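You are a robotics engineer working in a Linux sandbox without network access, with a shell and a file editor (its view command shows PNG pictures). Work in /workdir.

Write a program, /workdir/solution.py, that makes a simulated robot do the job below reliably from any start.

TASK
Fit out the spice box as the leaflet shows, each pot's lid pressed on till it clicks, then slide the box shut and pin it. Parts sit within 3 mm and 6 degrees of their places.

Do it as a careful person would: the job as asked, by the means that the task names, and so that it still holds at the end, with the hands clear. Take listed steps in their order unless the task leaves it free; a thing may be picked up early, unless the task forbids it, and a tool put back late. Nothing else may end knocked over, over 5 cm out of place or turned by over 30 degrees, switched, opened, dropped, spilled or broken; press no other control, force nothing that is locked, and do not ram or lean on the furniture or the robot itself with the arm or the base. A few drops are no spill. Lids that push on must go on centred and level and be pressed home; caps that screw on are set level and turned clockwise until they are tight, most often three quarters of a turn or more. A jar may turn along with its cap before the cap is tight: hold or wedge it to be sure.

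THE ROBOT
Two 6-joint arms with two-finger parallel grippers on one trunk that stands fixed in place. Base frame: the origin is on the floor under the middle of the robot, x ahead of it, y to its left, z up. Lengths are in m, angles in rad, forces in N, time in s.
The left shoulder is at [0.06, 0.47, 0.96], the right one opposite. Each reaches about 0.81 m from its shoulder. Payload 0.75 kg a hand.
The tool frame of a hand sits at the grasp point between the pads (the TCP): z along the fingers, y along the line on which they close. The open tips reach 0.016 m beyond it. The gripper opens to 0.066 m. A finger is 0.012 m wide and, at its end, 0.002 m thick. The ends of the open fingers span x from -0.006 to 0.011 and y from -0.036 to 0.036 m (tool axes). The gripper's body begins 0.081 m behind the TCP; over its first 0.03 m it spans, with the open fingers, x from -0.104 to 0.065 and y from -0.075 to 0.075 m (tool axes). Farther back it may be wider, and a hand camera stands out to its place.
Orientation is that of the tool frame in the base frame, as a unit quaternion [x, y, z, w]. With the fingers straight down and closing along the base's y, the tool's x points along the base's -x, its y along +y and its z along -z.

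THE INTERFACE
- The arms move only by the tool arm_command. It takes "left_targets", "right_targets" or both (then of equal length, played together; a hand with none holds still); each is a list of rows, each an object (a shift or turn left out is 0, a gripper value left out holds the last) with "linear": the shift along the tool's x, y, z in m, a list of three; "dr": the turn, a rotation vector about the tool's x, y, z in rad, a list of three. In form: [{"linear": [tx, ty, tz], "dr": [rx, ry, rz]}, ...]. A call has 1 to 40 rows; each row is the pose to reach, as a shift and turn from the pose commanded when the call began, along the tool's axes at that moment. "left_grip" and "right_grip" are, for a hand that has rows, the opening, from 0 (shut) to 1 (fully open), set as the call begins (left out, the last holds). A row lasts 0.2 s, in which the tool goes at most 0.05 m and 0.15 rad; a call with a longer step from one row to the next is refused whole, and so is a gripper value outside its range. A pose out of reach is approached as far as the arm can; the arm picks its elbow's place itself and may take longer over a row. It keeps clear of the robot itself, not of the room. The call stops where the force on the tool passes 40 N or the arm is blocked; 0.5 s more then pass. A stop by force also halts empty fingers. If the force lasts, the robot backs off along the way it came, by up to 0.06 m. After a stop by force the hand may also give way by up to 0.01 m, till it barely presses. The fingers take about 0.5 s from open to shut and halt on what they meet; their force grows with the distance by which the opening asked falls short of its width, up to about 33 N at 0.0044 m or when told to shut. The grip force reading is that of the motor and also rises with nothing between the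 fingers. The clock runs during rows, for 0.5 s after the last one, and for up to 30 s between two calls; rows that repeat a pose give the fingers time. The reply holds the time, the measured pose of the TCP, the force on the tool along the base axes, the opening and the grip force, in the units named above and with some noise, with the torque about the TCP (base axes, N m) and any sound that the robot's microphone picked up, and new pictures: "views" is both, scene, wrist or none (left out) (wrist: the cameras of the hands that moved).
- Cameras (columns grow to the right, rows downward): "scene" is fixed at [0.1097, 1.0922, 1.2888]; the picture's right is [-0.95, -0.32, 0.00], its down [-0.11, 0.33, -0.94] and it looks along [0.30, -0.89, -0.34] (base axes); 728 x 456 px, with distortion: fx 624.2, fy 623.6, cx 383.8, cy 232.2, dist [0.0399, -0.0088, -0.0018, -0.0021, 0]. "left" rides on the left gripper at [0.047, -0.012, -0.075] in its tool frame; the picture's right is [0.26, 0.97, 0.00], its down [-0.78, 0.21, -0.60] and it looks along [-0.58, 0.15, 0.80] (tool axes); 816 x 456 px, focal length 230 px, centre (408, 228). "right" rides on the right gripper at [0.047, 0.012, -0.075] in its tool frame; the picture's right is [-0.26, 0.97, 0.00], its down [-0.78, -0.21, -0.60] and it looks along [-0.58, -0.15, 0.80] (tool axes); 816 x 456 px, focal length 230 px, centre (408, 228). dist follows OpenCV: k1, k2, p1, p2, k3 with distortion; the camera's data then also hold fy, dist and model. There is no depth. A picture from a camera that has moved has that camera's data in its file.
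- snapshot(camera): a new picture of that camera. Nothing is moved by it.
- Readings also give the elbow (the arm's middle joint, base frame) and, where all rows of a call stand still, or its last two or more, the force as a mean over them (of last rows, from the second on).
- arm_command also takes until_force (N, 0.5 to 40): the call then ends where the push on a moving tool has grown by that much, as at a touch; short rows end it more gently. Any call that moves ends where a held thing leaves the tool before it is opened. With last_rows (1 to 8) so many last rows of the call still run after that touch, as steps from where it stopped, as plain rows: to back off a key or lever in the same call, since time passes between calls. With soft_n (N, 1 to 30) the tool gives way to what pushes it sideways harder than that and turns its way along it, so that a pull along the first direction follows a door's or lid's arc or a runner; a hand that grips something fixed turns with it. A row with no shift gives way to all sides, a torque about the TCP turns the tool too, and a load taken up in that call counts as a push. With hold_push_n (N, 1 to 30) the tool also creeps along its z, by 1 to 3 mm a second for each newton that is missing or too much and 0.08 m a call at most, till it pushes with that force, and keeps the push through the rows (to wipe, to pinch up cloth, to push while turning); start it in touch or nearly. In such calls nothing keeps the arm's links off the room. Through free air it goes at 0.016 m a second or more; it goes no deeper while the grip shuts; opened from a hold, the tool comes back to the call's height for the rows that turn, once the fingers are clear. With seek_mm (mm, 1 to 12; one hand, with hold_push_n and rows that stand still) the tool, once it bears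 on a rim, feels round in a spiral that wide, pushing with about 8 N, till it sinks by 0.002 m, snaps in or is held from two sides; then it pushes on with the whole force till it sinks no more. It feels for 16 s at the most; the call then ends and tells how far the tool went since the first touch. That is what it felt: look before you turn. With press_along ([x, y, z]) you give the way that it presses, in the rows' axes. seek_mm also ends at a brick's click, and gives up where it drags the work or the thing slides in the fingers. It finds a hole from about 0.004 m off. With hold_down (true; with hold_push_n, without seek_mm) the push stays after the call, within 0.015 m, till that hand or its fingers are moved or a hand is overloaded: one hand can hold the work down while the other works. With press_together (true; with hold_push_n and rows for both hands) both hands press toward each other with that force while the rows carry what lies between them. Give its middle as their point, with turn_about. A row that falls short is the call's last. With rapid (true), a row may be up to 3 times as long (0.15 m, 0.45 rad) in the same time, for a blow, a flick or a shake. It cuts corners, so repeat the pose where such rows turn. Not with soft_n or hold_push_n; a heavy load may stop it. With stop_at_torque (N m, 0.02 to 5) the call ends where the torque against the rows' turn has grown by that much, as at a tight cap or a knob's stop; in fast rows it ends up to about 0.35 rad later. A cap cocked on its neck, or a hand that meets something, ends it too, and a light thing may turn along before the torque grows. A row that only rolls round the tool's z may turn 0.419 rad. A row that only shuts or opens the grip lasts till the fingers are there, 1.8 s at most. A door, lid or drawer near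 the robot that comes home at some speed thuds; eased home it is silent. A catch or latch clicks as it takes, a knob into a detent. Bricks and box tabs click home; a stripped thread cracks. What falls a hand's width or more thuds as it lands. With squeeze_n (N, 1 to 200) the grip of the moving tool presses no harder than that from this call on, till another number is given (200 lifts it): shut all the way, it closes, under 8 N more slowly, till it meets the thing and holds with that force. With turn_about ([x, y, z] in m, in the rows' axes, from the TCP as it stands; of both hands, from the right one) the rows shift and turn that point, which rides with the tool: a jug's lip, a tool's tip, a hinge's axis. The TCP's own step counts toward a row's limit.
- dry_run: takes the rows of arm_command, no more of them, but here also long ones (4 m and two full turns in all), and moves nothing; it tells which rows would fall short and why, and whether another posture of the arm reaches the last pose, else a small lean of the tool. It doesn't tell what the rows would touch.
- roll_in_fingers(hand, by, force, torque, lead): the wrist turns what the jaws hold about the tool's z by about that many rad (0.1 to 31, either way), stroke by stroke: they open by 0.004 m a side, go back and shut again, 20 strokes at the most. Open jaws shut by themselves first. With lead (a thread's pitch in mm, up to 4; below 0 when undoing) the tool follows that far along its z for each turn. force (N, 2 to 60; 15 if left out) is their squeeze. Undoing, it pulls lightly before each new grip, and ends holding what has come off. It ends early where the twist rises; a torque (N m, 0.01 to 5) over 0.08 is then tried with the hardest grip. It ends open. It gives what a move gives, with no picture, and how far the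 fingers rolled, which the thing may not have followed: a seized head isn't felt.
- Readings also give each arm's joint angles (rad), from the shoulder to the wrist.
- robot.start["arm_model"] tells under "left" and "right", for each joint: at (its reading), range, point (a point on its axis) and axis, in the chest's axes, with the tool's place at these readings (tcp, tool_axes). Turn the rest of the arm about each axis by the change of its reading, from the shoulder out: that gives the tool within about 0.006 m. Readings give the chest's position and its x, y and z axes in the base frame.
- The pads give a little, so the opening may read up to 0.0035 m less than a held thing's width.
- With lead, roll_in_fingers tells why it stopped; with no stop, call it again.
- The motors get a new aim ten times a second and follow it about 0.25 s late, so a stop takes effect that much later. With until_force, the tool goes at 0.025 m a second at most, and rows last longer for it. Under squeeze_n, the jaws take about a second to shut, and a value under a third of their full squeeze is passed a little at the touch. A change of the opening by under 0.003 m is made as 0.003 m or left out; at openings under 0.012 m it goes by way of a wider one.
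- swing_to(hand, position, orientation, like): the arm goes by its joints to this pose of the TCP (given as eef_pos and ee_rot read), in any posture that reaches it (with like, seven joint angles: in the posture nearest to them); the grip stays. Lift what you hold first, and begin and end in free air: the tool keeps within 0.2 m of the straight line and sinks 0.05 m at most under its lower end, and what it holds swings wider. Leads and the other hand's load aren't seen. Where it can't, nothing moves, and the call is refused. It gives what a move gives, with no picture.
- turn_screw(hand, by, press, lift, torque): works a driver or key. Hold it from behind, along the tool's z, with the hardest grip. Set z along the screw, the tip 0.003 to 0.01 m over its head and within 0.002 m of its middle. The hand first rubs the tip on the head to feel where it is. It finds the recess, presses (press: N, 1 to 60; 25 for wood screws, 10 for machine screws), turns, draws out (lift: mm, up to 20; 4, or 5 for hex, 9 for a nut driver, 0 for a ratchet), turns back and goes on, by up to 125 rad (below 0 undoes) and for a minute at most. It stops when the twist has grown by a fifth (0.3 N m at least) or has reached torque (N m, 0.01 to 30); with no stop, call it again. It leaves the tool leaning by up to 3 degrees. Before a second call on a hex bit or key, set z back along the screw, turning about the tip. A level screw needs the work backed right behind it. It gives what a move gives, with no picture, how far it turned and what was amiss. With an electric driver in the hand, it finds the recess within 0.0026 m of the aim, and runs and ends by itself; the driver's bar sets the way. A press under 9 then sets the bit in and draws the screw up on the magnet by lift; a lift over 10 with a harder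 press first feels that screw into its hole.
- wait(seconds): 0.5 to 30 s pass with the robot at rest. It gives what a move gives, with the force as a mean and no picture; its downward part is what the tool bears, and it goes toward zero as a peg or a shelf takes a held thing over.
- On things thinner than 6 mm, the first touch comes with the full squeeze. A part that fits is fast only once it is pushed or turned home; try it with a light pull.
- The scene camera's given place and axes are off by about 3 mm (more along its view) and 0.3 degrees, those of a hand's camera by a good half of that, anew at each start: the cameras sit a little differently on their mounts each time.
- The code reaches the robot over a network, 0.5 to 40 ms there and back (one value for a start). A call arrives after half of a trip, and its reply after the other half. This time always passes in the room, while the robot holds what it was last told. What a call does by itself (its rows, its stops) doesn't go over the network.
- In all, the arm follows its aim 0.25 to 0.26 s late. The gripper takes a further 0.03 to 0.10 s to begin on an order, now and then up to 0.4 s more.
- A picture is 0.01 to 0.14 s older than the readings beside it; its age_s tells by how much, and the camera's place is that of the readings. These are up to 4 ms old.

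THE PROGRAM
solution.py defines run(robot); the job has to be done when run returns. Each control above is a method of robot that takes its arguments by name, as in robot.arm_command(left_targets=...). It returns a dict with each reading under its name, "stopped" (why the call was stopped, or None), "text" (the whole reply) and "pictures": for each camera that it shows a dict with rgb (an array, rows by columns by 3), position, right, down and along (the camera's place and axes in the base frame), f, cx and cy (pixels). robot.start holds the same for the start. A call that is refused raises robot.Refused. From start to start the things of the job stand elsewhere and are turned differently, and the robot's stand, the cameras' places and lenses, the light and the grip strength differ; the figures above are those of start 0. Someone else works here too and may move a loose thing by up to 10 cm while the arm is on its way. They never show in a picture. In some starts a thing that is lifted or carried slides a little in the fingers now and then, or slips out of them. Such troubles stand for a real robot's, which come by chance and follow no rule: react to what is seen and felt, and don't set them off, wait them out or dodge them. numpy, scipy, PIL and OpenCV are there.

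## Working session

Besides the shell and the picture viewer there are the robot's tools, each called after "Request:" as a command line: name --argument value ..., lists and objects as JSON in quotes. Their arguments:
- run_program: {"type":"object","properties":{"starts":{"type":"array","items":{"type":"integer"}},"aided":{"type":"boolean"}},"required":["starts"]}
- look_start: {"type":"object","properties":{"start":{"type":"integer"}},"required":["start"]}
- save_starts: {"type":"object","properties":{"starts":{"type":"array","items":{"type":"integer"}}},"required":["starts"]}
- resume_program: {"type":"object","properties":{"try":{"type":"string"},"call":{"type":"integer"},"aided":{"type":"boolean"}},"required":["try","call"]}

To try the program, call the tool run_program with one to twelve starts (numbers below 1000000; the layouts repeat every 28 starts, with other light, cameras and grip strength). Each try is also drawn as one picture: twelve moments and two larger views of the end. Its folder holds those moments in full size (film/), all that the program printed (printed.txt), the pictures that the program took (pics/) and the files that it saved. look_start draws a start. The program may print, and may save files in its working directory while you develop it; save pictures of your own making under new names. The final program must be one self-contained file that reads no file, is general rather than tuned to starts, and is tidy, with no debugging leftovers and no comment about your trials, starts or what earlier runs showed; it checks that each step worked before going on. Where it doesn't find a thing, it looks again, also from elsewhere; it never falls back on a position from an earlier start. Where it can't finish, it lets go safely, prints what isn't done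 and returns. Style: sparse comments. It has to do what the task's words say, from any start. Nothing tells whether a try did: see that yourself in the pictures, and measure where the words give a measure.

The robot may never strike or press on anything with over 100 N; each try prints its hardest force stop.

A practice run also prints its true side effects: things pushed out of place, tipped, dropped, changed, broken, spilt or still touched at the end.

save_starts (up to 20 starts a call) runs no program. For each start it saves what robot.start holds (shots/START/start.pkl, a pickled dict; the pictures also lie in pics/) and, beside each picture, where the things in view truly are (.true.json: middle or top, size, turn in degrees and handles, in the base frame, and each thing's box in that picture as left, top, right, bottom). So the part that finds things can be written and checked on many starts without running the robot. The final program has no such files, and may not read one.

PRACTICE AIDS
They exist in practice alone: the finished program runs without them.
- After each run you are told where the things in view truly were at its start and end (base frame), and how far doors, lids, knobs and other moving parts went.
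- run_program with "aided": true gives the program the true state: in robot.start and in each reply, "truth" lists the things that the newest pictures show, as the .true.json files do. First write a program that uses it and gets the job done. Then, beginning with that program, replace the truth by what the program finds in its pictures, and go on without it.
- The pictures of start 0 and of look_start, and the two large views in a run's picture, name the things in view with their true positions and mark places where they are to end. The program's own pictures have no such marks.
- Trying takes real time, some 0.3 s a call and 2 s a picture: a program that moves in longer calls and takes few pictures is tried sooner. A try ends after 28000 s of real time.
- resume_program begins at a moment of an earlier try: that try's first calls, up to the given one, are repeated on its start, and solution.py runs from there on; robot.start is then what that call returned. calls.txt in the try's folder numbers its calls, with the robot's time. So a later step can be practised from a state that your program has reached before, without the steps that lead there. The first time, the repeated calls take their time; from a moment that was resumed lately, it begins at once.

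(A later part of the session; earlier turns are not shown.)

View /workdir/v/a.png

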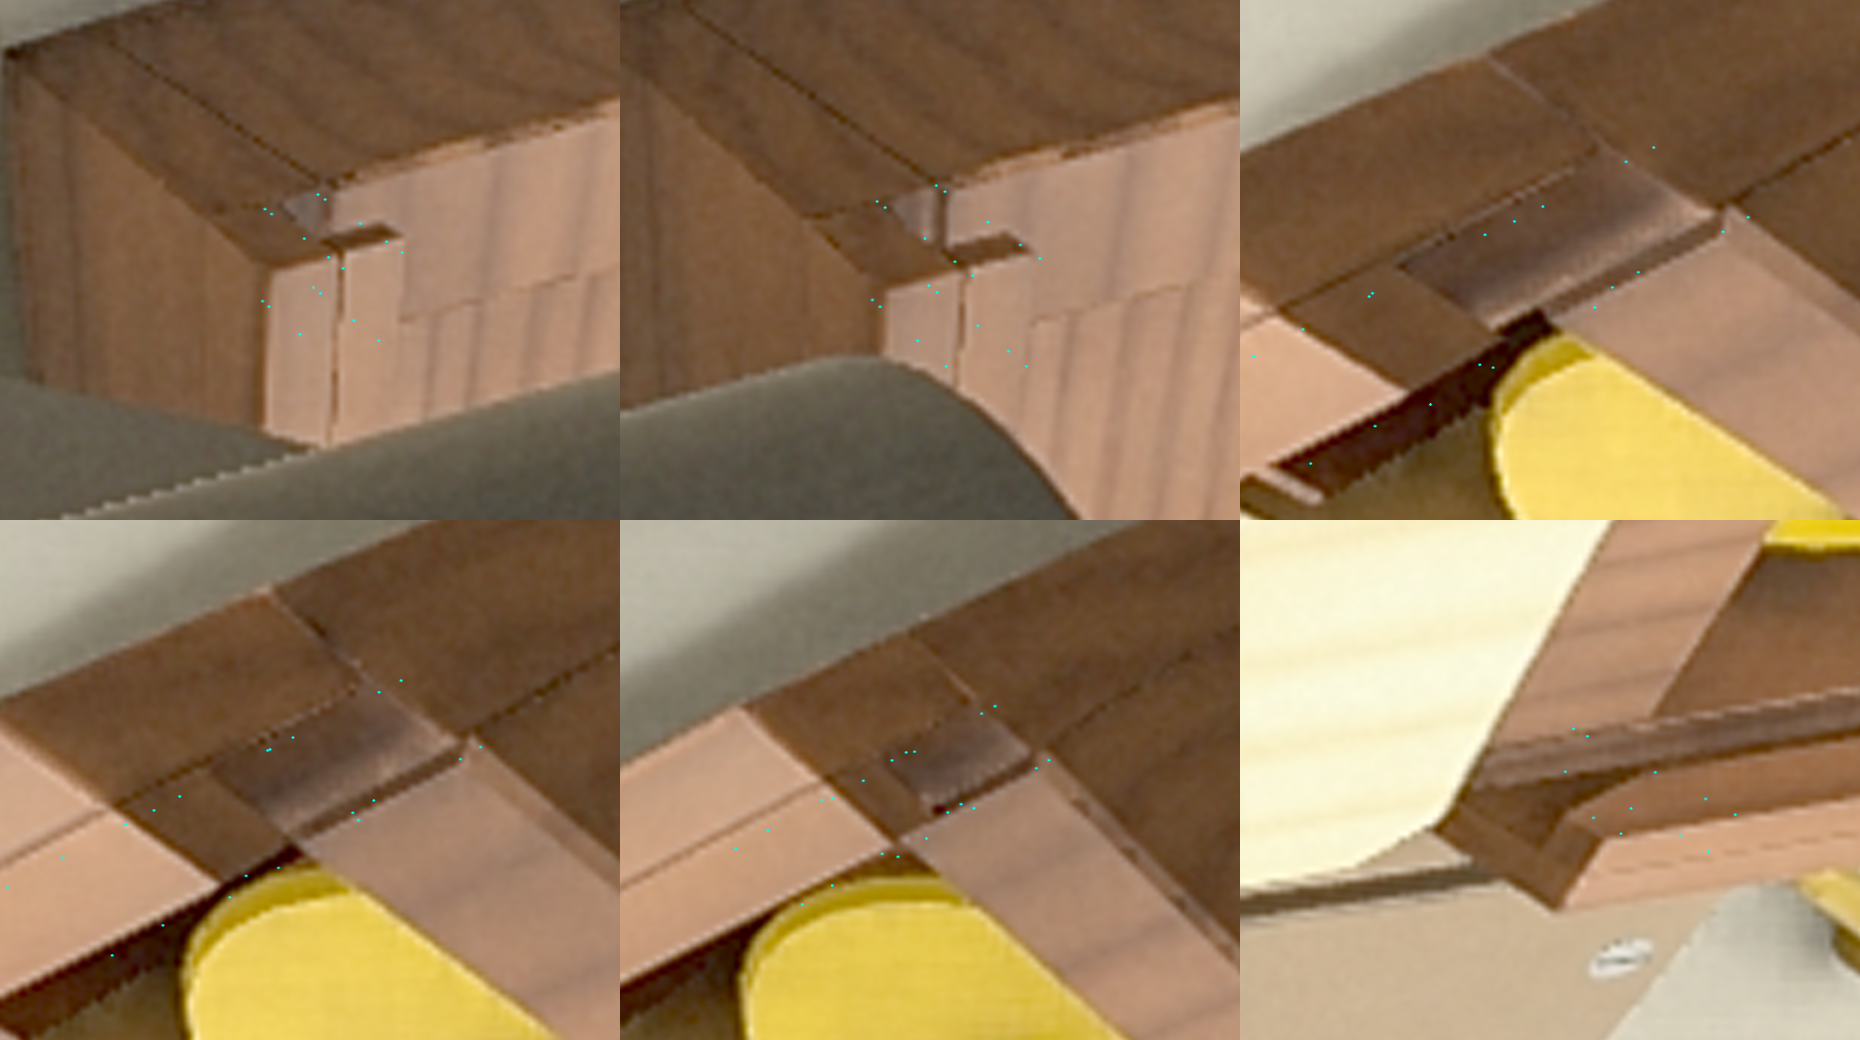

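```bash
cd /workdir; wc -l src/*.py tools/*.py; cat src/00_head.py src/10_shapes.py
```

```text
   71 src/00_head.py
  177 src/10_shapes.py
  181 src/20_vision.py
  213 src/30_arm.py
  322 src/40_world.py
  187 src/50_hands.py
  102 src/60_job.py
    7 tools/build.py
   38 tools/common.py
   51 tools/dev.py
   47 tools/ev_survey.py
   47 tools/explib.py
   58 tools/fingers.py
  162 tools/fit0.py
   66 tools/lib.py
    6 tools/off.py
   15 tools/show.py
 1750 total
"""Fit out the spice box: dividers, pots, pot lids, sliding lid and pin."""
from functools import lru_cache

import cv2
import numpy as np
from scipy.ndimage import gaussian_filter1d
from scipy.spatial.transform import Rotation

MM = 0.001
DEG = np.pi / 180
UP = np.array([0.0, 0.0, 1.0])
RNG = np.random.default_rng(0)


# ---------------------------------------------------------------- geometry

def unit(v):
    v = np.asarray(v, float)
    return v / np.maximum(np.linalg.norm(v, axis=-1, keepdims=True), 1e-12)


def wrap(a):
    return (a + np.pi) % (2 * np.pi) - np.pi


def rot(v):
    return cv2.Rodrigues(np.array(v, float))[0]


def rotvec(R):
    return Rotation.from_matrix(R[:3, :3]).as_rotvec()


def frame(p=(0, 0, 0), R=None):
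    T = np.eye(4)
    T[:3, 3] = p
    if R is not None:
        T[:3, :3] = R
    return T


def upright(x, y, z, yaw=0.0):
    return frame((x, y, z), rot((0, 0, yaw)))


def inv(T):
    return frame(-T[:3, :3].T @ T[:3, 3], T[:3, :3].T)


def apply(T, P):
    return np.asarray(P, float) @ T[:3, :3].T + T[:3, 3]


def nudge(d):
    return frame(d[:3], rot(d[3:]))


def twist(T):
    return np.r_[T[:3, 3], rotvec(T)]


def yaw_of(T):
    return np.arctan2(T[1, 0], T[0, 0])


def shifted(T, d):
    return frame(T[:3, 3] + d, T[:3, :3])


def heading(a):
    return np.array([np.cos(a), np.sin(a), 0.0])
# ---------------------------------------------------------------- shapes

NEAR, BOTH, FAR = 1, 0, -1


class Shape:
    """A part in its own frame, given in mm.

    lines are edges (a, b); rings are circular edges (radius, z, the side that shows, x); faint ones need not show.
    drums are solids about z (radius, z, radius, z); blocks are solids (low corner, high corner).
    skin maps a colour to points that have it.
    """

    def __init__(self, lines=(), rings=(), faint=(), drums=(), blocks=(), skin=None, step=3.5):
        self.drums = np.array(drums, float).reshape(-1, 4) * MM
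        self.blocks = np.array(blocks, float).reshape(-1, 2, 3) * MM
        self.skin = {colour: np.array(points, float) * MM for colour, points in (skin or {}).items()}
        self.step = step * MM
        parts = [self.along(np.array(a) * MM, np.array(b) * MM) for a, b in lines]
        for k, (radius, z, side, *x) in enumerate([*rings, *faint]):
            a = np.linspace(0, 2 * np.pi, max(12, int(2 * np.pi * radius / step)), endpoint=False)
            out = np.c_[np.cos(a), np.sin(a), 0 * a]
            parts.append(((radius * out + (sum(x), 0, z)) * MM, np.cross(UP, out), side * out, np.full(len(a), k < len(rings))))
        self.points, self.tangents, self.facing, self.sure = (np.concatenate(column) for column in zip(*parts))
        self.low, self.high = self.points.min(0), self.points.max(0)
        self.middle = (self.low + self.high) / 2
        self.radius = np.hypot(*self.points[:, :2].T).max()

    def along(self, a, b):
        n = max(1, int(np.linalg.norm(b - a) / self.step))
        return a + np.outer((np.arange(n) + 0.5) / n, b - a), np.tile(unit(b - a), (n, 1)), np.zeros((n, 3)), np.ones(n, bool)

    def edges(self, eye):
        """The edge points that face `eye`, the outline of the drums included; their tangents; which are sure to show."""
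        parts = [(self.points, self.tangents, self.facing, self.sure)]
        far, towards = np.hypot(*eye[:2]), np.arctan2(eye[1], eye[0])
        for r0, z0, r1, z1 in self.drums:
            r = r0 + (r1 - r0) * (eye[2] - z0) / (z1 - z0)
            if abs(r) < 0.9 * far:
                for side in (-1, 1):
                    out = heading(towards + side * np.arccos(r / far))
                    parts.append(self.along(r0 * out + z0 * UP, r1 * out + z1 * UP))
        P, T, facing, sure = (np.concatenate(column) for column in zip(*parts))
        keep = ((facing * (eye - P)).sum(1) >= 0) & ~self.hides(P, eye)
        return P[keep], T[keep], sure[keep]

    def hides(self, P, eye, shrink=0.4 * MM):
        """Which points the solids hide from `eye`."""
        d = eye - P
        d[np.abs(d) < 1e-9] = 1e-9
        hidden = np.zeros(len(P), bool)
        for low, high in self.blocks:
            a, b = (low + shrink - P) / d, (high - shrink - P) / d
            hidden |= np.maximum(np.minimum(a, b).max(1), 0) < np.minimum(np.maximum(a, b).min(1), 1)
        for r0, z0, r1, z1 in self.drums:
            square = (d[:, :2] ** 2).sum(1)
            mid = -(P[:, :2] * d[:, :2]).sum(1) / square
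            half = np.sqrt(np.maximum(mid ** 2 - ((P[:, :2] ** 2).sum(1) - (min(r0, r1) - shrink) ** 2) / square, 0))
            a, b = (z0 + shrink - P[:, 2]) / d[:, 2], (z1 - shrink - P[:, 2]) / d[:, 2]
            hidden |= np.maximum(np.maximum(np.minimum(a, b), mid - half), 0) < np.minimum(np.maximum(a, b), mid + half)
        return hidden

    def distance(self, P, sideways=1.0):
        """How near the points come to the solids; distance sideways is scaled by `sideways`."""
        gaps = [(np.abs(P - (low + high) / 2) - (high - low) / 2) * (sideways, sideways, 1) for low, high in self.blocks]
        gaps += [np.c_[(np.hypot(P[:, 0], P[:, 1]) - max(r0, r1)) * sideways, np.abs(P[:, 2] - (z0 + z1) / 2) - (z1 - z0) / 2]
                 for r0, z0, r1, z1 in self.drums]
        return min((np.linalg.norm(np.maximum(g, 0), axis=1) + np.minimum(g.max(1), 0)).min() for g in gaps)


def mirrored(lines, *axes):
    lines = np.array(lines, float)
    for axis in axes:
        lines = np.vstack([lines, lines * np.where(np.arange(3) == axis, -1, 1)])
    return list(lines)


def outline(*corners):
    return list(zip(corners[:-1], corners[1:]))


def spots(xs, ys, z):
    return [(x, y, z) for x in xs for y in ys]


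def circlet(radius, z, n=8):
    return [radius * heading(2 * np.pi * k / n) + z * UP for k in range(n)]


def box_shape():
    a, b, top, sill, floor = 73.6, 71.0, 68.7, 55.8, 6.3
    lines = mirrored(outline((-64.5, 62, top), (a, 62, top), (a, b, top), (-a, b, top), (-a, b, 0), (a, b, 0), (a, b, top))
                     + [((-64.5, 62, floor), (59.4, 62, floor)), ((-a, 0, top), (-a, b, top)),
                        ((-64.5, 0, top), (-64.5, 62, top)), ((a, 0, sill), (a, 62, sill)),
                        ((59.4, 0, sill), (59.4, 62, sill))]
                     + [((x, 0, z), (x, y, z)) for x, y, z in ((a, b, 0), (-a, b, 0), (-64.5, 62, floor), (59.4, 62, floor))], 1)
    blocks = [((-a, -b, 0), (a, b, floor)), ((-a, -b, 0), (a, -62, top)), ((-a, 62, 0), (a, b, top)),
              ((-a, -b, 0), (-64.5, b, top)), ((59.4, -b, 0), (a, b, sill))]
    skin = spots((-69,), (-60, -20, 20, 60), top) + spots((-30, 0, 30, 60), (-66.5, 66.5), top) + spots((66,), (-40, 40), sill)
    return Shape(lines, [(4.0, sill, BOTH, 66.5)], blocks=blocks, skin={"walnut": skin})


def cover_shape():
    a, b, plate, top = 71.0, 65.5, 5.0, 17.5
    lines = mirrored([((-65, b, 3.6), (a, b, 3.6)), ((-65, b, 0), (a, b, 0)), ((a, 0, 0), (a, b, 0)),
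                      ((-a, 0, 3), (-a, 59, 3)), ((a, 61.3, plate), (a, 61.3, top))]
                     + outline((a, 0, top), (a, 61.3, top), (57, 61.3, top), (57, 0, top))
                     + outline((57, 61.3, top), (57, 61.3, plate), (57, 0, plate)) + [((57, 61.3, plate), (a, 61.3, plate))], 1)
    blocks = [((-68, -b, 0), (a, b, 3.6)), ((-66, -64, 0), (a, 64, plate)), ((57, -61.3, 0), (a, 61.3, top))]
    return Shape(lines, [(43.1, plate, BOTH, -5.2), (4.0, top, BOTH, 64)], blocks=blocks,
                 skin={"walnut": spots((64,), (-50, -32, -15, 15, 32, 50), top),
                       "maple": spots((-58, 40), (-52, 52), plate) + spots((-5,), (-54, 54), plate)})


def divider_edges(slot_up):
    mouth = 38 if slot_up else 0
    return mirrored([((5, 2, 38), (57.5, 2, 38)), ((5, 2, 0), (57.5, 2, 0)), ((61.5, 2, 4), (61.5, 2, 34)),
                     ((2.4, 2, 19), (2.4, 2, abs(mouth - 3))), ((0, 2, 38 - mouth), (5, 2, 38 - mouth))], 0, 1)


def divider_shape(slot_up):
    return Shape(divider_edges(slot_up), blocks=[((-61.5, -2, 0), (61.5, 2, 38))],
                 skin={"maple": spots((-45, -30, -15, 15, 30, 45), (0,), 38)})


def rack_shape(loaded):
    lines = [line for z in (0, 17) for line in outline((-35, -110, z), (35, -110, z), (35, 80, z), (-35, 80, z), (-35, -110, z))]
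    lines += [((x, y, 0), (x, y, 17)) for x in (-35, 35) for y in (-110, 80)]
    blocks = [((-35, -110, 0), (35, 80, 17))]
    for x in (-20, 20) if loaded else ():
        lines += list(np.array(divider_edges(x < 0))[..., [1, 0, 2]] + (x, 0, 6))
        blocks.append(((x - 2, -61.5, 6), (x + 2, 61.5, 44)))
    return Shape(lines, blocks=blocks,
                 skin={"oak": spots((-18, 18), (-100, -82), 17) + spots((-10, 10), (74,), 17) + spots((-31,), (-40, 0, 40), 17)})


def pot_shape(colour):
    return Shape(rings=[(24.2, 32, BOTH), (20.8, 31.8, NEAR), (20.8, 31, FAR), (25, 2, BOTH)], faint=[(25, 21, NEAR), (25, 22.3, NEAR)],
                 drums=[(25, 0, 25, 31)], skin={colour: circlet(25, 10, 16), "rim": circlet(22.8, 32)}, step=2.5)


def lid_shape(colour):
    return Shape(rings=[(25, 6, BOTH), (25, 9.5, FAR)], faint=[(23.5, 11, NEAR), (7, 11, NEAR), (7, 20.5, BOTH), (5.5, 22, BOTH)],
                 drums=[(25, 6, 25, 9.5), (7, 11, 7, 20.5)], skin={colour: circlet(19, 11) + circlet(12, 11, 4) + [(0, 0, 22)]}, step=2.5)


def pin_shape(head=7, neck=30, shaft=2.9, taper=5, tip=1.3, top=43.3, crown=5.2):
    return Shape(rings=[(head, top, BOTH), (head, neck, BOTH), (tip, 0, BOTH)],
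                 drums=[(tip, 0, shaft, taper), (shaft, taper, shaft, neck), (head, neck, head, top)],
                 skin={"brass": circlet(4.5, 33) + circlet(4.5, 40) + circlet(1.5, 12, 4) + circlet(1.5, 22, 4)}, step=2.0)


# The finger at +y, measured from its pad, and the places of the hand cameras, in the tool frame.
FINGER_EDGES = np.array([[(-2.1, 0.15, 15.03), (-26.51, 6.83, -53.3)], [(7.68, 2.23, 16.3), (18.65, 24.85, -37.11)],
                         [(-16.44, 7.12, -55.75), (17, 7.57, -55.83)], [(10.62, 5.79, -44.04), (19.48, 7.26, -53.47)],
                         [(-0.98, -0.02, 15.64), (7.99, 0.15, 16.01)], [(2.01, 2.04, -3.69), (10.25, 6.06, -44.08)],
                         [(1.04, 2.16, -3.05), (-17.99, 7.32, -56.34)]])
FINGER_CORNERS = np.array([(-2, 0, 16), (8, 0, 16), (8, 2.3, 16), (-2, 2.3, 16), (18.7, 25, -37), (-27, 7, -54),
                           (19, 5, -40), (25, 27, -47), (27, 7, -52), (29, 29, -57), (20, 30, -68), (-25, 30, -68), (-25, 7, -68)])
MOUNTS = {"left": nudge(np.array([0.047, -0.0126, -0.076, -0.5440, -0.4184, 1.2638])),
          "right": nudge(np.array([0.047, 0.0126, -0.076, -0.4478, -0.5823, 1.7594]))}


def fingers(points, gap):
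    """Points of one finger (mm), placed on both fingers at this opening."""
    return [(points + (0, gap / MM / 2, 0)) * (1, side, 1) for side in (-1, 1)]


@lru_cache(64)
def hand_points(gap):
    """Points on the fingers and on the hand's body, in the tool frame."""
    finger = np.array([(x, y, 16 - up) for up in np.arange(0, 85, 4.0) ** 1.5 / 9.2
                       for x in np.linspace(max(-2 - 0.36 * up, -27), min(8 + 0.21 * up + 0.4 * max(up - 53, 0), 29), 4)
                       for y in (0.097 * up, min(2.3 + 0.425 * up, 30))])
    body = spots(np.linspace(-104, 65, 12), np.linspace(-75, 75, 11), -77)
    body += [p for z in (-110, -150) for p in spots((-112, 70), np.linspace(-80, 80, 6), z) + spots((-60, -20, 20), (-80, 80), z)]
    return np.vstack([*fingers(finger, gap), body]) * MM
```

```bash
cd /workdir; cat src/20_vision.py
```

```text
# ---------------------------------------------------------------- pictures

FOCAL = 229.7
CENTRE = np.array([407.5, 227.5])
TABLE = 0.74

# Colours against the table's: mean and spread of log(red / green), log(blue / green) and log(brightness).
COLOURS = {"red": ((0.92, -0.03, 0.0), (0.22, 0.1, 0.45)), "yellow": ((0.14, -1.0, 0.1), (0.1, 0.25, 0.35)),
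           "green": ((-0.65, -0.4, -0.35), (0.2, 0.13, 0.45)), "blue": ((-0.28, 0.56, -0.25), (0.18, 0.16, 0.5)),
           "walnut": ((0.39, -0.22, -0.2), (0.06, 0.08, 0.4)), "maple": ((0.01, -0.13, 0.24), (0.07, 0.12, 0.18)),
           "oak": ((0.16, -0.13, -0.24), (0.04, 0.05, 0.25)), "rim": ((0.03, -0.13, 0.15), (0.07, 0.09, 0.25)),
           "brass": ((0.14, -0.75, -0.1), (0.09, 0.23, 0.4))}


def project(P):
    return FOCAL * P[..., :2] / np.maximum(P[..., 2:], 0.003) + CENTRE


def lookup(image, u):
    x, y = np.clip(np.rint(u), 0, [image.shape[1] - 1, image.shape[0] - 1]).astype(int).reshape(-1, 2).T
    return image[y, x].reshape(u.shape[:-1] + image.shape[2:])


def image_motion(R, C, T):
    """For camera points C on edges along T: the edges' normals, and how far a shift moves the points along them."""
    normal = unit(np.c_[T[:, 2] * C[:, 1] - T[:, 1] * C[:, 2], T[:, 0] * C[:, 2] - T[:, 2] * C[:, 0]])
    z = np.maximum(C[:, 2:], 0.003)
    return normal, np.c_[normal, -(normal * C[:, :2]).sum(1, keepdims=True) / z] * FOCAL / z @ R


class Match:
    """A shape's pose in the camera frame, with the information behind it and how well its edges were met."""

    def __init__(self, X, info=None, pull=None, quality=0.0, seen=0.0):
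        self.X, self.info, self.pull, self.quality, self.seen = X, info, pull, quality, seen


class View:
    """One picture of a hand camera."""

    def __init__(self, arm, rgb):
        self.arm, self.q, self.rgb = arm, arm.q, rgb
        self.image = np.sqrt(rgb.astype(np.float32) * 255)
        self.free = np.zeros(rgb.shape[:2], np.uint8)
        self.free[4:-4, 4:-4] = 1
        for corners in fingers(FINGER_CORNERS, arm.gap):
            hull = cv2.convexHull(np.rint(project(apply(inv(arm.mount), corners * MM))).astype(np.int32))
            cv2.fillConvexPoly(self.free, hull, 0)
            cv2.polylines(self.free, [hull], True, 0, 7)
        self.cache = {}

    @property
    def camera(self):
        return self.arm.fk(self.q + self.arm.offset) @ self.arm.mount

    def shows(self, C):
        return (C[..., 2] > 0.01) & (lookup(self.free, project(C)) > 0)

    def colour(self, name):
        """How much each pixel looks like this colour, from 0 to 1."""
        if "tone" not in self.cache:
            rgb = cv2.GaussianBlur(self.rgb.astype(np.float32), (0, 0), 0.8) + 5
            tone = np.log(np.dstack([rgb[..., 0] / rgb[..., 1], rgb[..., 2] / rgb[..., 1], rgb.max(2)]))
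            C = apply(inv(self.camera), spots(np.arange(0.34, 0.7, 0.006), np.arange(-0.52, 0.46, 0.01), TABLE))
            table = lookup(tone, project(C[self.shows(C)])).reshape(-1, 3)
            table = table[(np.abs(table[:, :2] - (0.06, -0.22)) < (0.2, 0.26)).all(1)]
            if len(table) > 150:
                self.arm.table_tone = np.median(table, 0)
            self.cache["tone"] = tone - self.arm.table_tone.astype(np.float32)
        if name not in self.cache:
            mean, spread = np.float32(COLOURS[name])
            self.cache[name] = 1 / (1 + ((((self.cache["tone"] - mean) / spread) ** 2).sum(2) / 7) ** 3)
        return self.cache[name]

    def contrast(self):
        """For eight directions, how near each pixel is to an edge across that direction."""
        if "contrast" not in self.cache:
            gx, gy = (cv2.Sobel(cv2.GaussianBlur(self.image, (0, 0), 0.7), -1, k, 1 - k) / 8 for k in (1, 0))
            xx, xy, yy = (gx * gx).sum(2), (gx * gy).sum(2), (gy * gy).sum(2)
            maps = []
            for c, s, _ in map(heading, np.arange(8) * np.pi / 8):
                across = np.float32(c * c) * xx + np.float32(2 * c * s) * xy + np.float32(s * s) * yy
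                strong = (across / (xx + yy + 30)) ** 3
                maps.append(cv2.GaussianBlur(cv2.dilate(strong, np.ones((3, 3))), (0, 0), 1.2))
            self.cache["contrast"] = np.dstack(maps)
        return self.cache["contrast"]

    def visible(self, X, P, solids, shrink=0.4 * MM):
        """Which points P of the frame X are in plain view; solids are (shape, pose in the camera frame)."""
        C = apply(X, P)
        ok = self.shows(C)
        for shape, Y in solids:
            if ok.any():
                back = inv(Y)
                ok[ok] = ~shape.hides(apply(back, C[ok]), back[:3, 3], shrink)
        return ok

    def likeness(self, shape, X, others=()):
        """How well the picture has the shape's colours at this pose: the worst colour counts."""
        scores = []
        for colour, P in shape.skin.items():
            ok = self.visible(X, P, [*others, (shape, X)][:len(others) + (colour != "brass")])
            if ok.sum() < 2 and not scores:
                return 0.0
            if ok.sum() >= 2:
                scores.append(lookup(self.colour(colour), project(apply(X, P[ok]))).mean())
        return min(scores)

    def peaks(self, u, normal, reach):
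        """The four strongest edges within `reach` pixels along each normal: their offsets and weights."""
        s = np.arange(-reach - 3, reach + 3.01, 0.5)
        profile = 0
        for k in range(-2, 3):
            at = np.float32((u + k * normal[:, ::-1] * (-1, 1))[:, None] + s[:, None] * normal[:, None])
            profile = profile + cv2.remap(self.image, at[..., 0], at[..., 1], cv2.INTER_LINEAR, None, cv2.BORDER_REPLICATE)
        g = np.linalg.norm(gaussian_filter1d(profile, 1.2, axis=1, order=1), axis=2) * 0.4
        tops = np.where((g[:, 1:-1] > g[:, :-2]) & (g[:, 1:-1] >= g[:, 2:]) & (np.abs(s[1:-1]) <= reach), g[:, 1:-1], 0)
        k, row = np.argsort(-tops, 1)[:, :4], np.arange(len(u))[:, None]
        a, b, c, strength = g[row, k], g[row, k + 1], g[row, k + 2], tops[row, k]
        offsets = s[k + 1] + np.clip(0.25 * (a - c) / np.minimum(a - 2 * b + c, -1e-9), -0.5, 0.5)
        return offsets, strength ** 2 / (strength ** 2 + 16) * np.sqrt(strength / (strength.max(1, keepdims=True) + 1e-6))

    def fit(self, shape, guess, prior, others=()):
        """Fit a shape to the picture's edges; `prior` is the covariance of the guess, in the shape's frame."""
        X, stiff, reach = guess, np.linalg.inv(prior + 1e-9 * np.eye(6)), None
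        for _ in range(6):
            P, T, sure = shape.edges(inv(X)[:3, 3])
            ok = self.visible(X, P, others)
            if (ok & sure).sum() < 8:
                return Match(guess)
            P, T, C = P[ok], T[ok] @ X[:3, :3].T, apply(X, P[ok])
            normal, J = image_motion(X[:3, :3], C, T)
            J = np.c_[J, np.cross(P, J)]
            spacing = np.linalg.norm(project(C + shape.step * T) - project(C), axis=1)
            share = np.minimum(spacing / 5, 1)
            last = reach == 3
            reach = int(np.clip(reach / 3 if reach else 2.7 * np.sqrt(np.percentile((J @ prior * J).sum(1), 85)) + 2, 3, 30))
            offsets, weights = self.peaks(project(C), normal, reach)
            d, w, met = consensus(J, offsets, weights, share, stiff, twist(inv(guess) @ X), reach)
            X = X @ nudge(d)
            if last:
                break
        A = J.T * w * share / 0.5 ** 2
        return Match(X, A @ J, A @ (met - J @ d), np.average(w, weights=spacing * sure[ok]), ok[sure].mean())


def consensus(J, offsets, weights, share, stiff, gone, reach):
    """The pose step that most edge points agree on, with each point's weight and offset."""
    width = max(0.7, reach / 10)
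    steps = np.zeros((1, 6))
    if reach > 3:
        chance = (weights ** 3 * share[:, None]).ravel() + 1e-9
        pick = RNG.choice(len(chance), (900, 7), p=chance / chance.sum())
        A = J[pick // 4] * (np.arange(7) < RNG.integers(3, 8, (900, 1)))[..., None]
        b = (A * offsets.ravel()[pick][..., None]).sum(1) - stiff @ gone
        steps = np.vstack([steps, np.linalg.solve(A.transpose(0, 2, 1) @ A + stiff, b[..., None])[..., 0]])
    for k in range(7):
        some = slice(None, None, 1 + len(J) // 120 if k == 0 else 1)
        votes = weights[some] * np.exp(-0.5 * (((steps @ J[some].T)[..., None] - offsets[some]) / width) ** 2)
        score = (votes.max(2) * share[some]).sum(1) * some.step - 0.5 * ((steps + gone) @ stiff * (steps + gone)).sum(1)
        best = np.argsort(-score)[:12]
        w, met = votes[best].max(2), offsets[some][np.arange(votes.shape[1]), votes[best].argmax(2)]
        if k < 6:
            A = J[some].T * (w * share[some] * some.step / width ** 2)[:, None]
            steps = np.linalg.solve(A @ J[some] + stiff, A @ met[..., None] - (stiff @ gone)[:, None])[..., 0]
    return steps[best[0]], w[0], met[0]


def calibrate_camera(arm, shots):
    """Find the camera's place on the hand from the fingers' edges in pictures (rgb, opening)."""
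    prior = np.diag(np.array([1.5 * MM] * 3 + [0.0018] * 3) ** 2)
    nominal = inv(MOUNTS[arm.name])
    info, pull = np.linalg.inv(prior), np.zeros(6)
    ends = FINGER_EDGES + 0.07 * (FINGER_EDGES[:, ::-1] - FINGER_EDGES)
    for rgb, gap in shots:
        view = View(arm, rgb)
        view.free[4:-4, 4:-4] = 1
        match = view.fit(Shape(np.vstack(fingers(ends, gap)), step=2), nominal, prior)
        info += match.info
        pull += match.info @ twist(inv(nominal) @ match.X) + match.pull
    arm.mount = inv(nominal @ nudge(np.linalg.solve(info, pull)))
```

```bash
cd /workdir; cat src/30_arm.py
```

```text
# ---------------------------------------------------------------- arms

DOWN = np.diag([-1.0, 1.0, -1.0])
FLANGE = np.array([[0.0, 0.0, 1.0], [0.0, 1.0, 0.0], [-1.0, 0.0, 0.0]])
MAX_GAP = 0.066
STIFFNESS = np.array([43.0, 265.0, 227.0, 10.4, 37.0, 10.4])
FRICTION = np.array([0.005, 0.0115, 0.008, 0.002, 0.0015, 0.005])
HEAVY = np.array([False, True, True, False, False, False])


class Trouble(Exception):
    """A step did not work out as planned."""


def pointing(yaw, lean=0.0):
    """Fingers down, leaning towards the heading `yaw`, with the camera behind them."""
    return rot((0, 0, yaw)) @ rot((0, -lean, 0)) @ DOWN


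class Arm:
    """One arm. Joint vectors are waist, shoulder, elbow, roll, pitch, spin."""

    def __init__(self, robot, name):
        self.robot, self.name = robot, name
        start = robot.start
        model = start["arm_model"][name]
        points = np.array(model["point"])
        upper = points[3] - points[1]
        self.shoulder = np.array(start["chest position"]) + points[1]
        self.upper = np.linalg.norm(upper)
        self.fore = np.linalg.norm(points[5] - points[3])
        self.hand = np.linalg.norm(model["tcp"] - points[5])
        self.crook = np.arctan2(np.hypot(*upper[:2]), upper[2]) - model["at"][1]
        self.low, self.high = np.array(model["range"])[[0, 1, 3, 4, 5, 6]].T + [[0.1], [-0.1]]
        self.low[2], self.low[4] = self.crook + 0.3, 0.3
        self.offset = np.zeros(6)
        self.mount = MOUNTS[name]
        self.table_tone = np.array([0.06, -0.22, 5.1])
        self.held = self.hold = self.taken = None
        self.heard = 0
        self.read(start)
        self.sent = self.q - self.sag(self.q)
        self.synced = False

    def links(self, q):
        out = heading(q[0])
        slope = q[1] + q[2] - np.pi / 2
        elbow = self.shoulder + self.upper * (np.sin(q[1] + self.crook) * out + np.cos(q[1] + self.crook) * UP)
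        wrist = elbow + self.fore * (np.cos(slope) * out - np.sin(slope) * UP)
        return elbow, wrist, rot((0, 0, q[0])) @ rot((0, slope, 0))

    def fk(self, q):
        _, wrist, R = self.links(q)
        R = R @ rot((q[3], 0, 0)) @ rot((0, q[4], 0)) @ rot((q[5], 0, 0)) @ FLANGE
        return frame(wrist + self.hand * R[:, 2], R)

    def ik(self, T):
        """Joint vectors for one pose or an array of poses."""
        w = T[..., :3, 3] - self.hand * T[..., :3, 2] - self.shoulder
        a, b = self.upper, self.fore
        bend = np.arccos(np.clip(((w * w).sum(-1) - a * a - b * b) / (2 * a * b), -1, 1))
        waist = np.arctan2(w[..., 1], w[..., 0])
        lift = np.arctan2(np.hypot(w[..., 0], w[..., 1]), w[..., 2]) - np.arctan2(b * np.sin(bend), a + b * np.cos(bend))
        x, y, z = np.moveaxis(T[..., :3, :3] @ FLANGE.T, (-2, -1), (0, 1))
        x, y = np.cos(waist) * x + np.sin(waist) * y, np.cos(waist) * y - np.sin(waist) * x
        x, z = np.sin(lift + bend) * x + np.cos(lift + bend) * z, np.sin(lift + bend) * z - np.cos(lift + bend) * x
        return np.stack([waist, lift - self.crook, bend + self.crook, np.arctan2(y[0], -z[0]),
                         np.arccos(np.clip(x[0], -1, 1)), np.arctan2(x[1], x[2])], -1)

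    def jacobian(self, q):
        elbow, wrist, R = self.links(q)
        T = self.fk(q)
        axes = np.array([UP, R[:, 1], R[:, 1], R[:, 0], R @ rot((q[3], 0, 0))[:, 1], T[:3, 2]])
        pivots = np.array([self.shoulder, self.shoulder, elbow, wrist, wrist, wrist])
        return np.vstack([np.cross(axes, T[:3, 3] - pivots).T, axes.T])

    def room(self, T):
        """How far the joints stay from their limits at this pose (rad); below 0 is out of reach."""
        q = self.ik(T)
        return np.minimum(np.minimum(q, q - self.offset) - self.low, self.high - np.maximum(q, q - self.offset)).min(-1)

    def strain(self, T):
        """A cost for working at this pose and coming to it from above; infinite out of reach."""
        room = np.minimum(self.room(T), self.room(T + np.outer(np.r_[UP, 0], (0, 0, 0, 0.07))))
        q = self.ik(T)
        return np.where(room > 0, 3 * np.maximum(0.4 - room, 0) + 0.05 * np.abs(q[..., 5]) + 0.1 * np.abs(q[..., 3]), np.inf)

    def sag(self, q):
        elbow, wrist, _ = self.links(q)
        out = heading(q[0])
        return np.array([0, 0.041 * (wrist - self.shoulder) @ out, 0.033 * (wrist - elbow) @ out, 0, 0, 0])

    def read(self, reply):
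        name = self.name
        self.q = self.ik(frame(reply[name + "_eef_pos"], Rotation.from_quat(reply[name + "_ee_rot"]).as_matrix()))
        self.gap = reply[name + "_finger_gap"]
        self.reply = reply

    @property
    def pose(self):
        return self.fk(self.q + self.offset)

    def sync(self):
        """Give the arm an absolute command, so that the commanded pose is known again."""
        aim = self.q - self.sag(self.q)
        T = self.fk(aim)
        self.read(self.robot.swing_to(hand=self.name, position=T[:3, 3].tolist(),
                                      orientation=Rotation.from_matrix(T[:3, :3]).as_quat().tolist()))
        self.sent, self.synced = aim, True

    def send(self, aims, gap=None, **options):
        """Command a list of joint vectors, one a row."""
        if not self.synced:
            self.sync()
        if gap is not None:
            options[self.name + "_grip"] = float(np.clip(gap / MAX_GAP, 0, 1))
        for first in range(0, len(aims), 40):
            base = inv(self.fk(self.sent))
            steps = [twist(base @ self.fk(q)) for q in aims[first:first + 40]]
            rows = [{"linear": d[:3].tolist(), "dr": d[3:].tolist()} for d in steps]
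            self.read(self.robot.arm_command(**{self.name + "_targets": rows}, **options))
            self.sent = aims[first:first + 40][-1]
            self.heard += sum(self.reply["text"].count(sound) for sound in ("click", "snap"))
            if self.reply["stopped"] or "out of reach" in self.reply["text"]:
                self.sent, self.synced = self.q - self.sag(self.q), False
                raise Trouble(f"the {self.name} arm was stopped: {self.reply['stopped'] or 'out of reach'}")

    def grip(self, gap, rows=4, **options):
        self.send([self.sent] * rows, gap, **options)

    def look(self, gap=None):
        self.send([self.sent] * (1 if gap is None else 5), gap, views="wrist")
        return View(self, self.reply["pictures"][self.name]["rgb"])

    def route(self, A, B, step=0.03):
        """Joint vectors from pose A to pose B, turning about the vertical; None where there is no way."""
        turn = wrap(np.arctan2(B[1, 1], B[0, 1]) - np.arctan2(A[1, 1], A[0, 1]))
        wrists = [T[:3, 3] - self.hand * T[:3, 2] for T in (A, B)]
        for turn in (turn, turn - np.copysign(2 * np.pi, turn)):
            tip = rotvec(A[:3, :3].T @ rot((0, 0, -turn)) @ B[:3, :3])
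            length = np.linalg.norm(wrists[1] - wrists[0]) + self.hand * np.linalg.norm(tip)
            length += abs(turn) * self.hand * max(np.hypot(*A[:2, 2]), np.hypot(*B[:2, 2]))
            n = int(np.ceil(1.45 * max(length / step, (abs(turn) + np.linalg.norm(tip)) / 0.115))) + 1
            path = [self.ik(A)]
            for t in np.arange(1, n + 1) / n:
                t = t * t * (3 - 2 * t)
                R = rot((0, 0, t * turn)) @ A[:3, :3] @ rot(t * tip)
                p = (1 - t) * wrists[0] + t * wrists[1] + self.hand * R[:, 2]
                p[2] = (1 - t) * A[2, 3] + t * B[2, 3]
                q = self.ik(frame(p, R))
                over = np.maximum(self.low - 0.07 - q + self.offset, q - self.offset - self.high - 0.07)
                if np.abs(q - path[-1]).max() > 0.4 or over.max() > 0 or q[2] < self.crook + 0.1:
                    break
                path.append(q)
            else:
                return path[1:]
        return None

    def follow(self, path, gap=None):
        """Run along true joint vectors, leading each joint by its sag and its friction."""
        lead = self.sent - self.q + self.sag(self.q)
        aims, last = [], self.q
        for q in path:
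            q = q - self.offset
            moving = np.abs(q - last) > 0.003
            lead = np.where(moving, np.sign(q - last) * FRICTION, np.clip(lead, -FRICTION, FRICTION))
            last = np.where(moving, q, last)
            aims.append(q - self.sag(q) + lead)
        self.send(self.paced(aims), gap)

    def paced(self, aims):
        out, last = [], self.sent
        for q in aims:
            d = twist(inv(self.fk(last)) @ self.fk(q))
            n = int(1 + max(np.linalg.norm(d[:3]) / 0.045, np.linalg.norm(d[3:]) / 0.14))
            out += [last + (q - last) * k / n for k in range(1, n + 1)]
            last = q
        return out

    def move(self, T, gap=None, step=0.01):
        path = self.route(self.pose, T, step)
        if path is None:
            raise Trouble(f"no way for the {self.name} arm")
        self.follow(path, gap)

    def error(self, T):
        now = self.pose
        return np.r_[T[:3, 3] - now[:3, 3], rotvec(T[:3, :3] @ now[:3, :3].T)]

    def trim(self, T, side=0.7 * MM, height=1.5 * MM, turn=0.8 * DEG, tries=4):
        """Work the hand on to a nearby pose against the joints' friction."""
        scale = np.array([side, side, height, 1.5 * turn, 1.5 * turn, turn])
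        for _ in range(tries):
            e = self.error(T) / scale
            if np.abs(e).max() < 1:
                return True
            J = self.jacobian(self.q + self.offset) / scale[:, None]
            step = np.zeros(6)
            step[~HEAVY] = np.linalg.lstsq(J[:, ~HEAVY], e, rcond=None)[0]
            if np.abs(e - J @ step).max() > 0.85:
                step = np.linalg.solve(J, e)
            lead = self.sent - self.q + self.sag(self.q)
            slack = np.maximum(0.85 * FRICTION - np.sign(step) * lead, 0)
            step = np.where(np.abs(step) > np.where(HEAVY, 0.0015, 0.0007), step + np.sign(step) * slack, 0)
            self.send(self.paced([self.sent + step * 0.7, self.sent + step]))
        return np.abs(self.error(T) / scale).max() < 1

    def push(self, T, force, rows=4):
        """Lean on something with a force (base axes), as if the hand stood at the pose T."""
        q = self.ik(T)
        give = self.jacobian(q)[:3].T @ force / STIFFNESS
        aim = q - self.offset - self.sag(q) + give + np.clip(3 * give, -FRICTION, FRICTION)
        self.send(self.paced([self.sent + (aim - self.sent) * k / rows for k in range(1, rows + 1)]))
```

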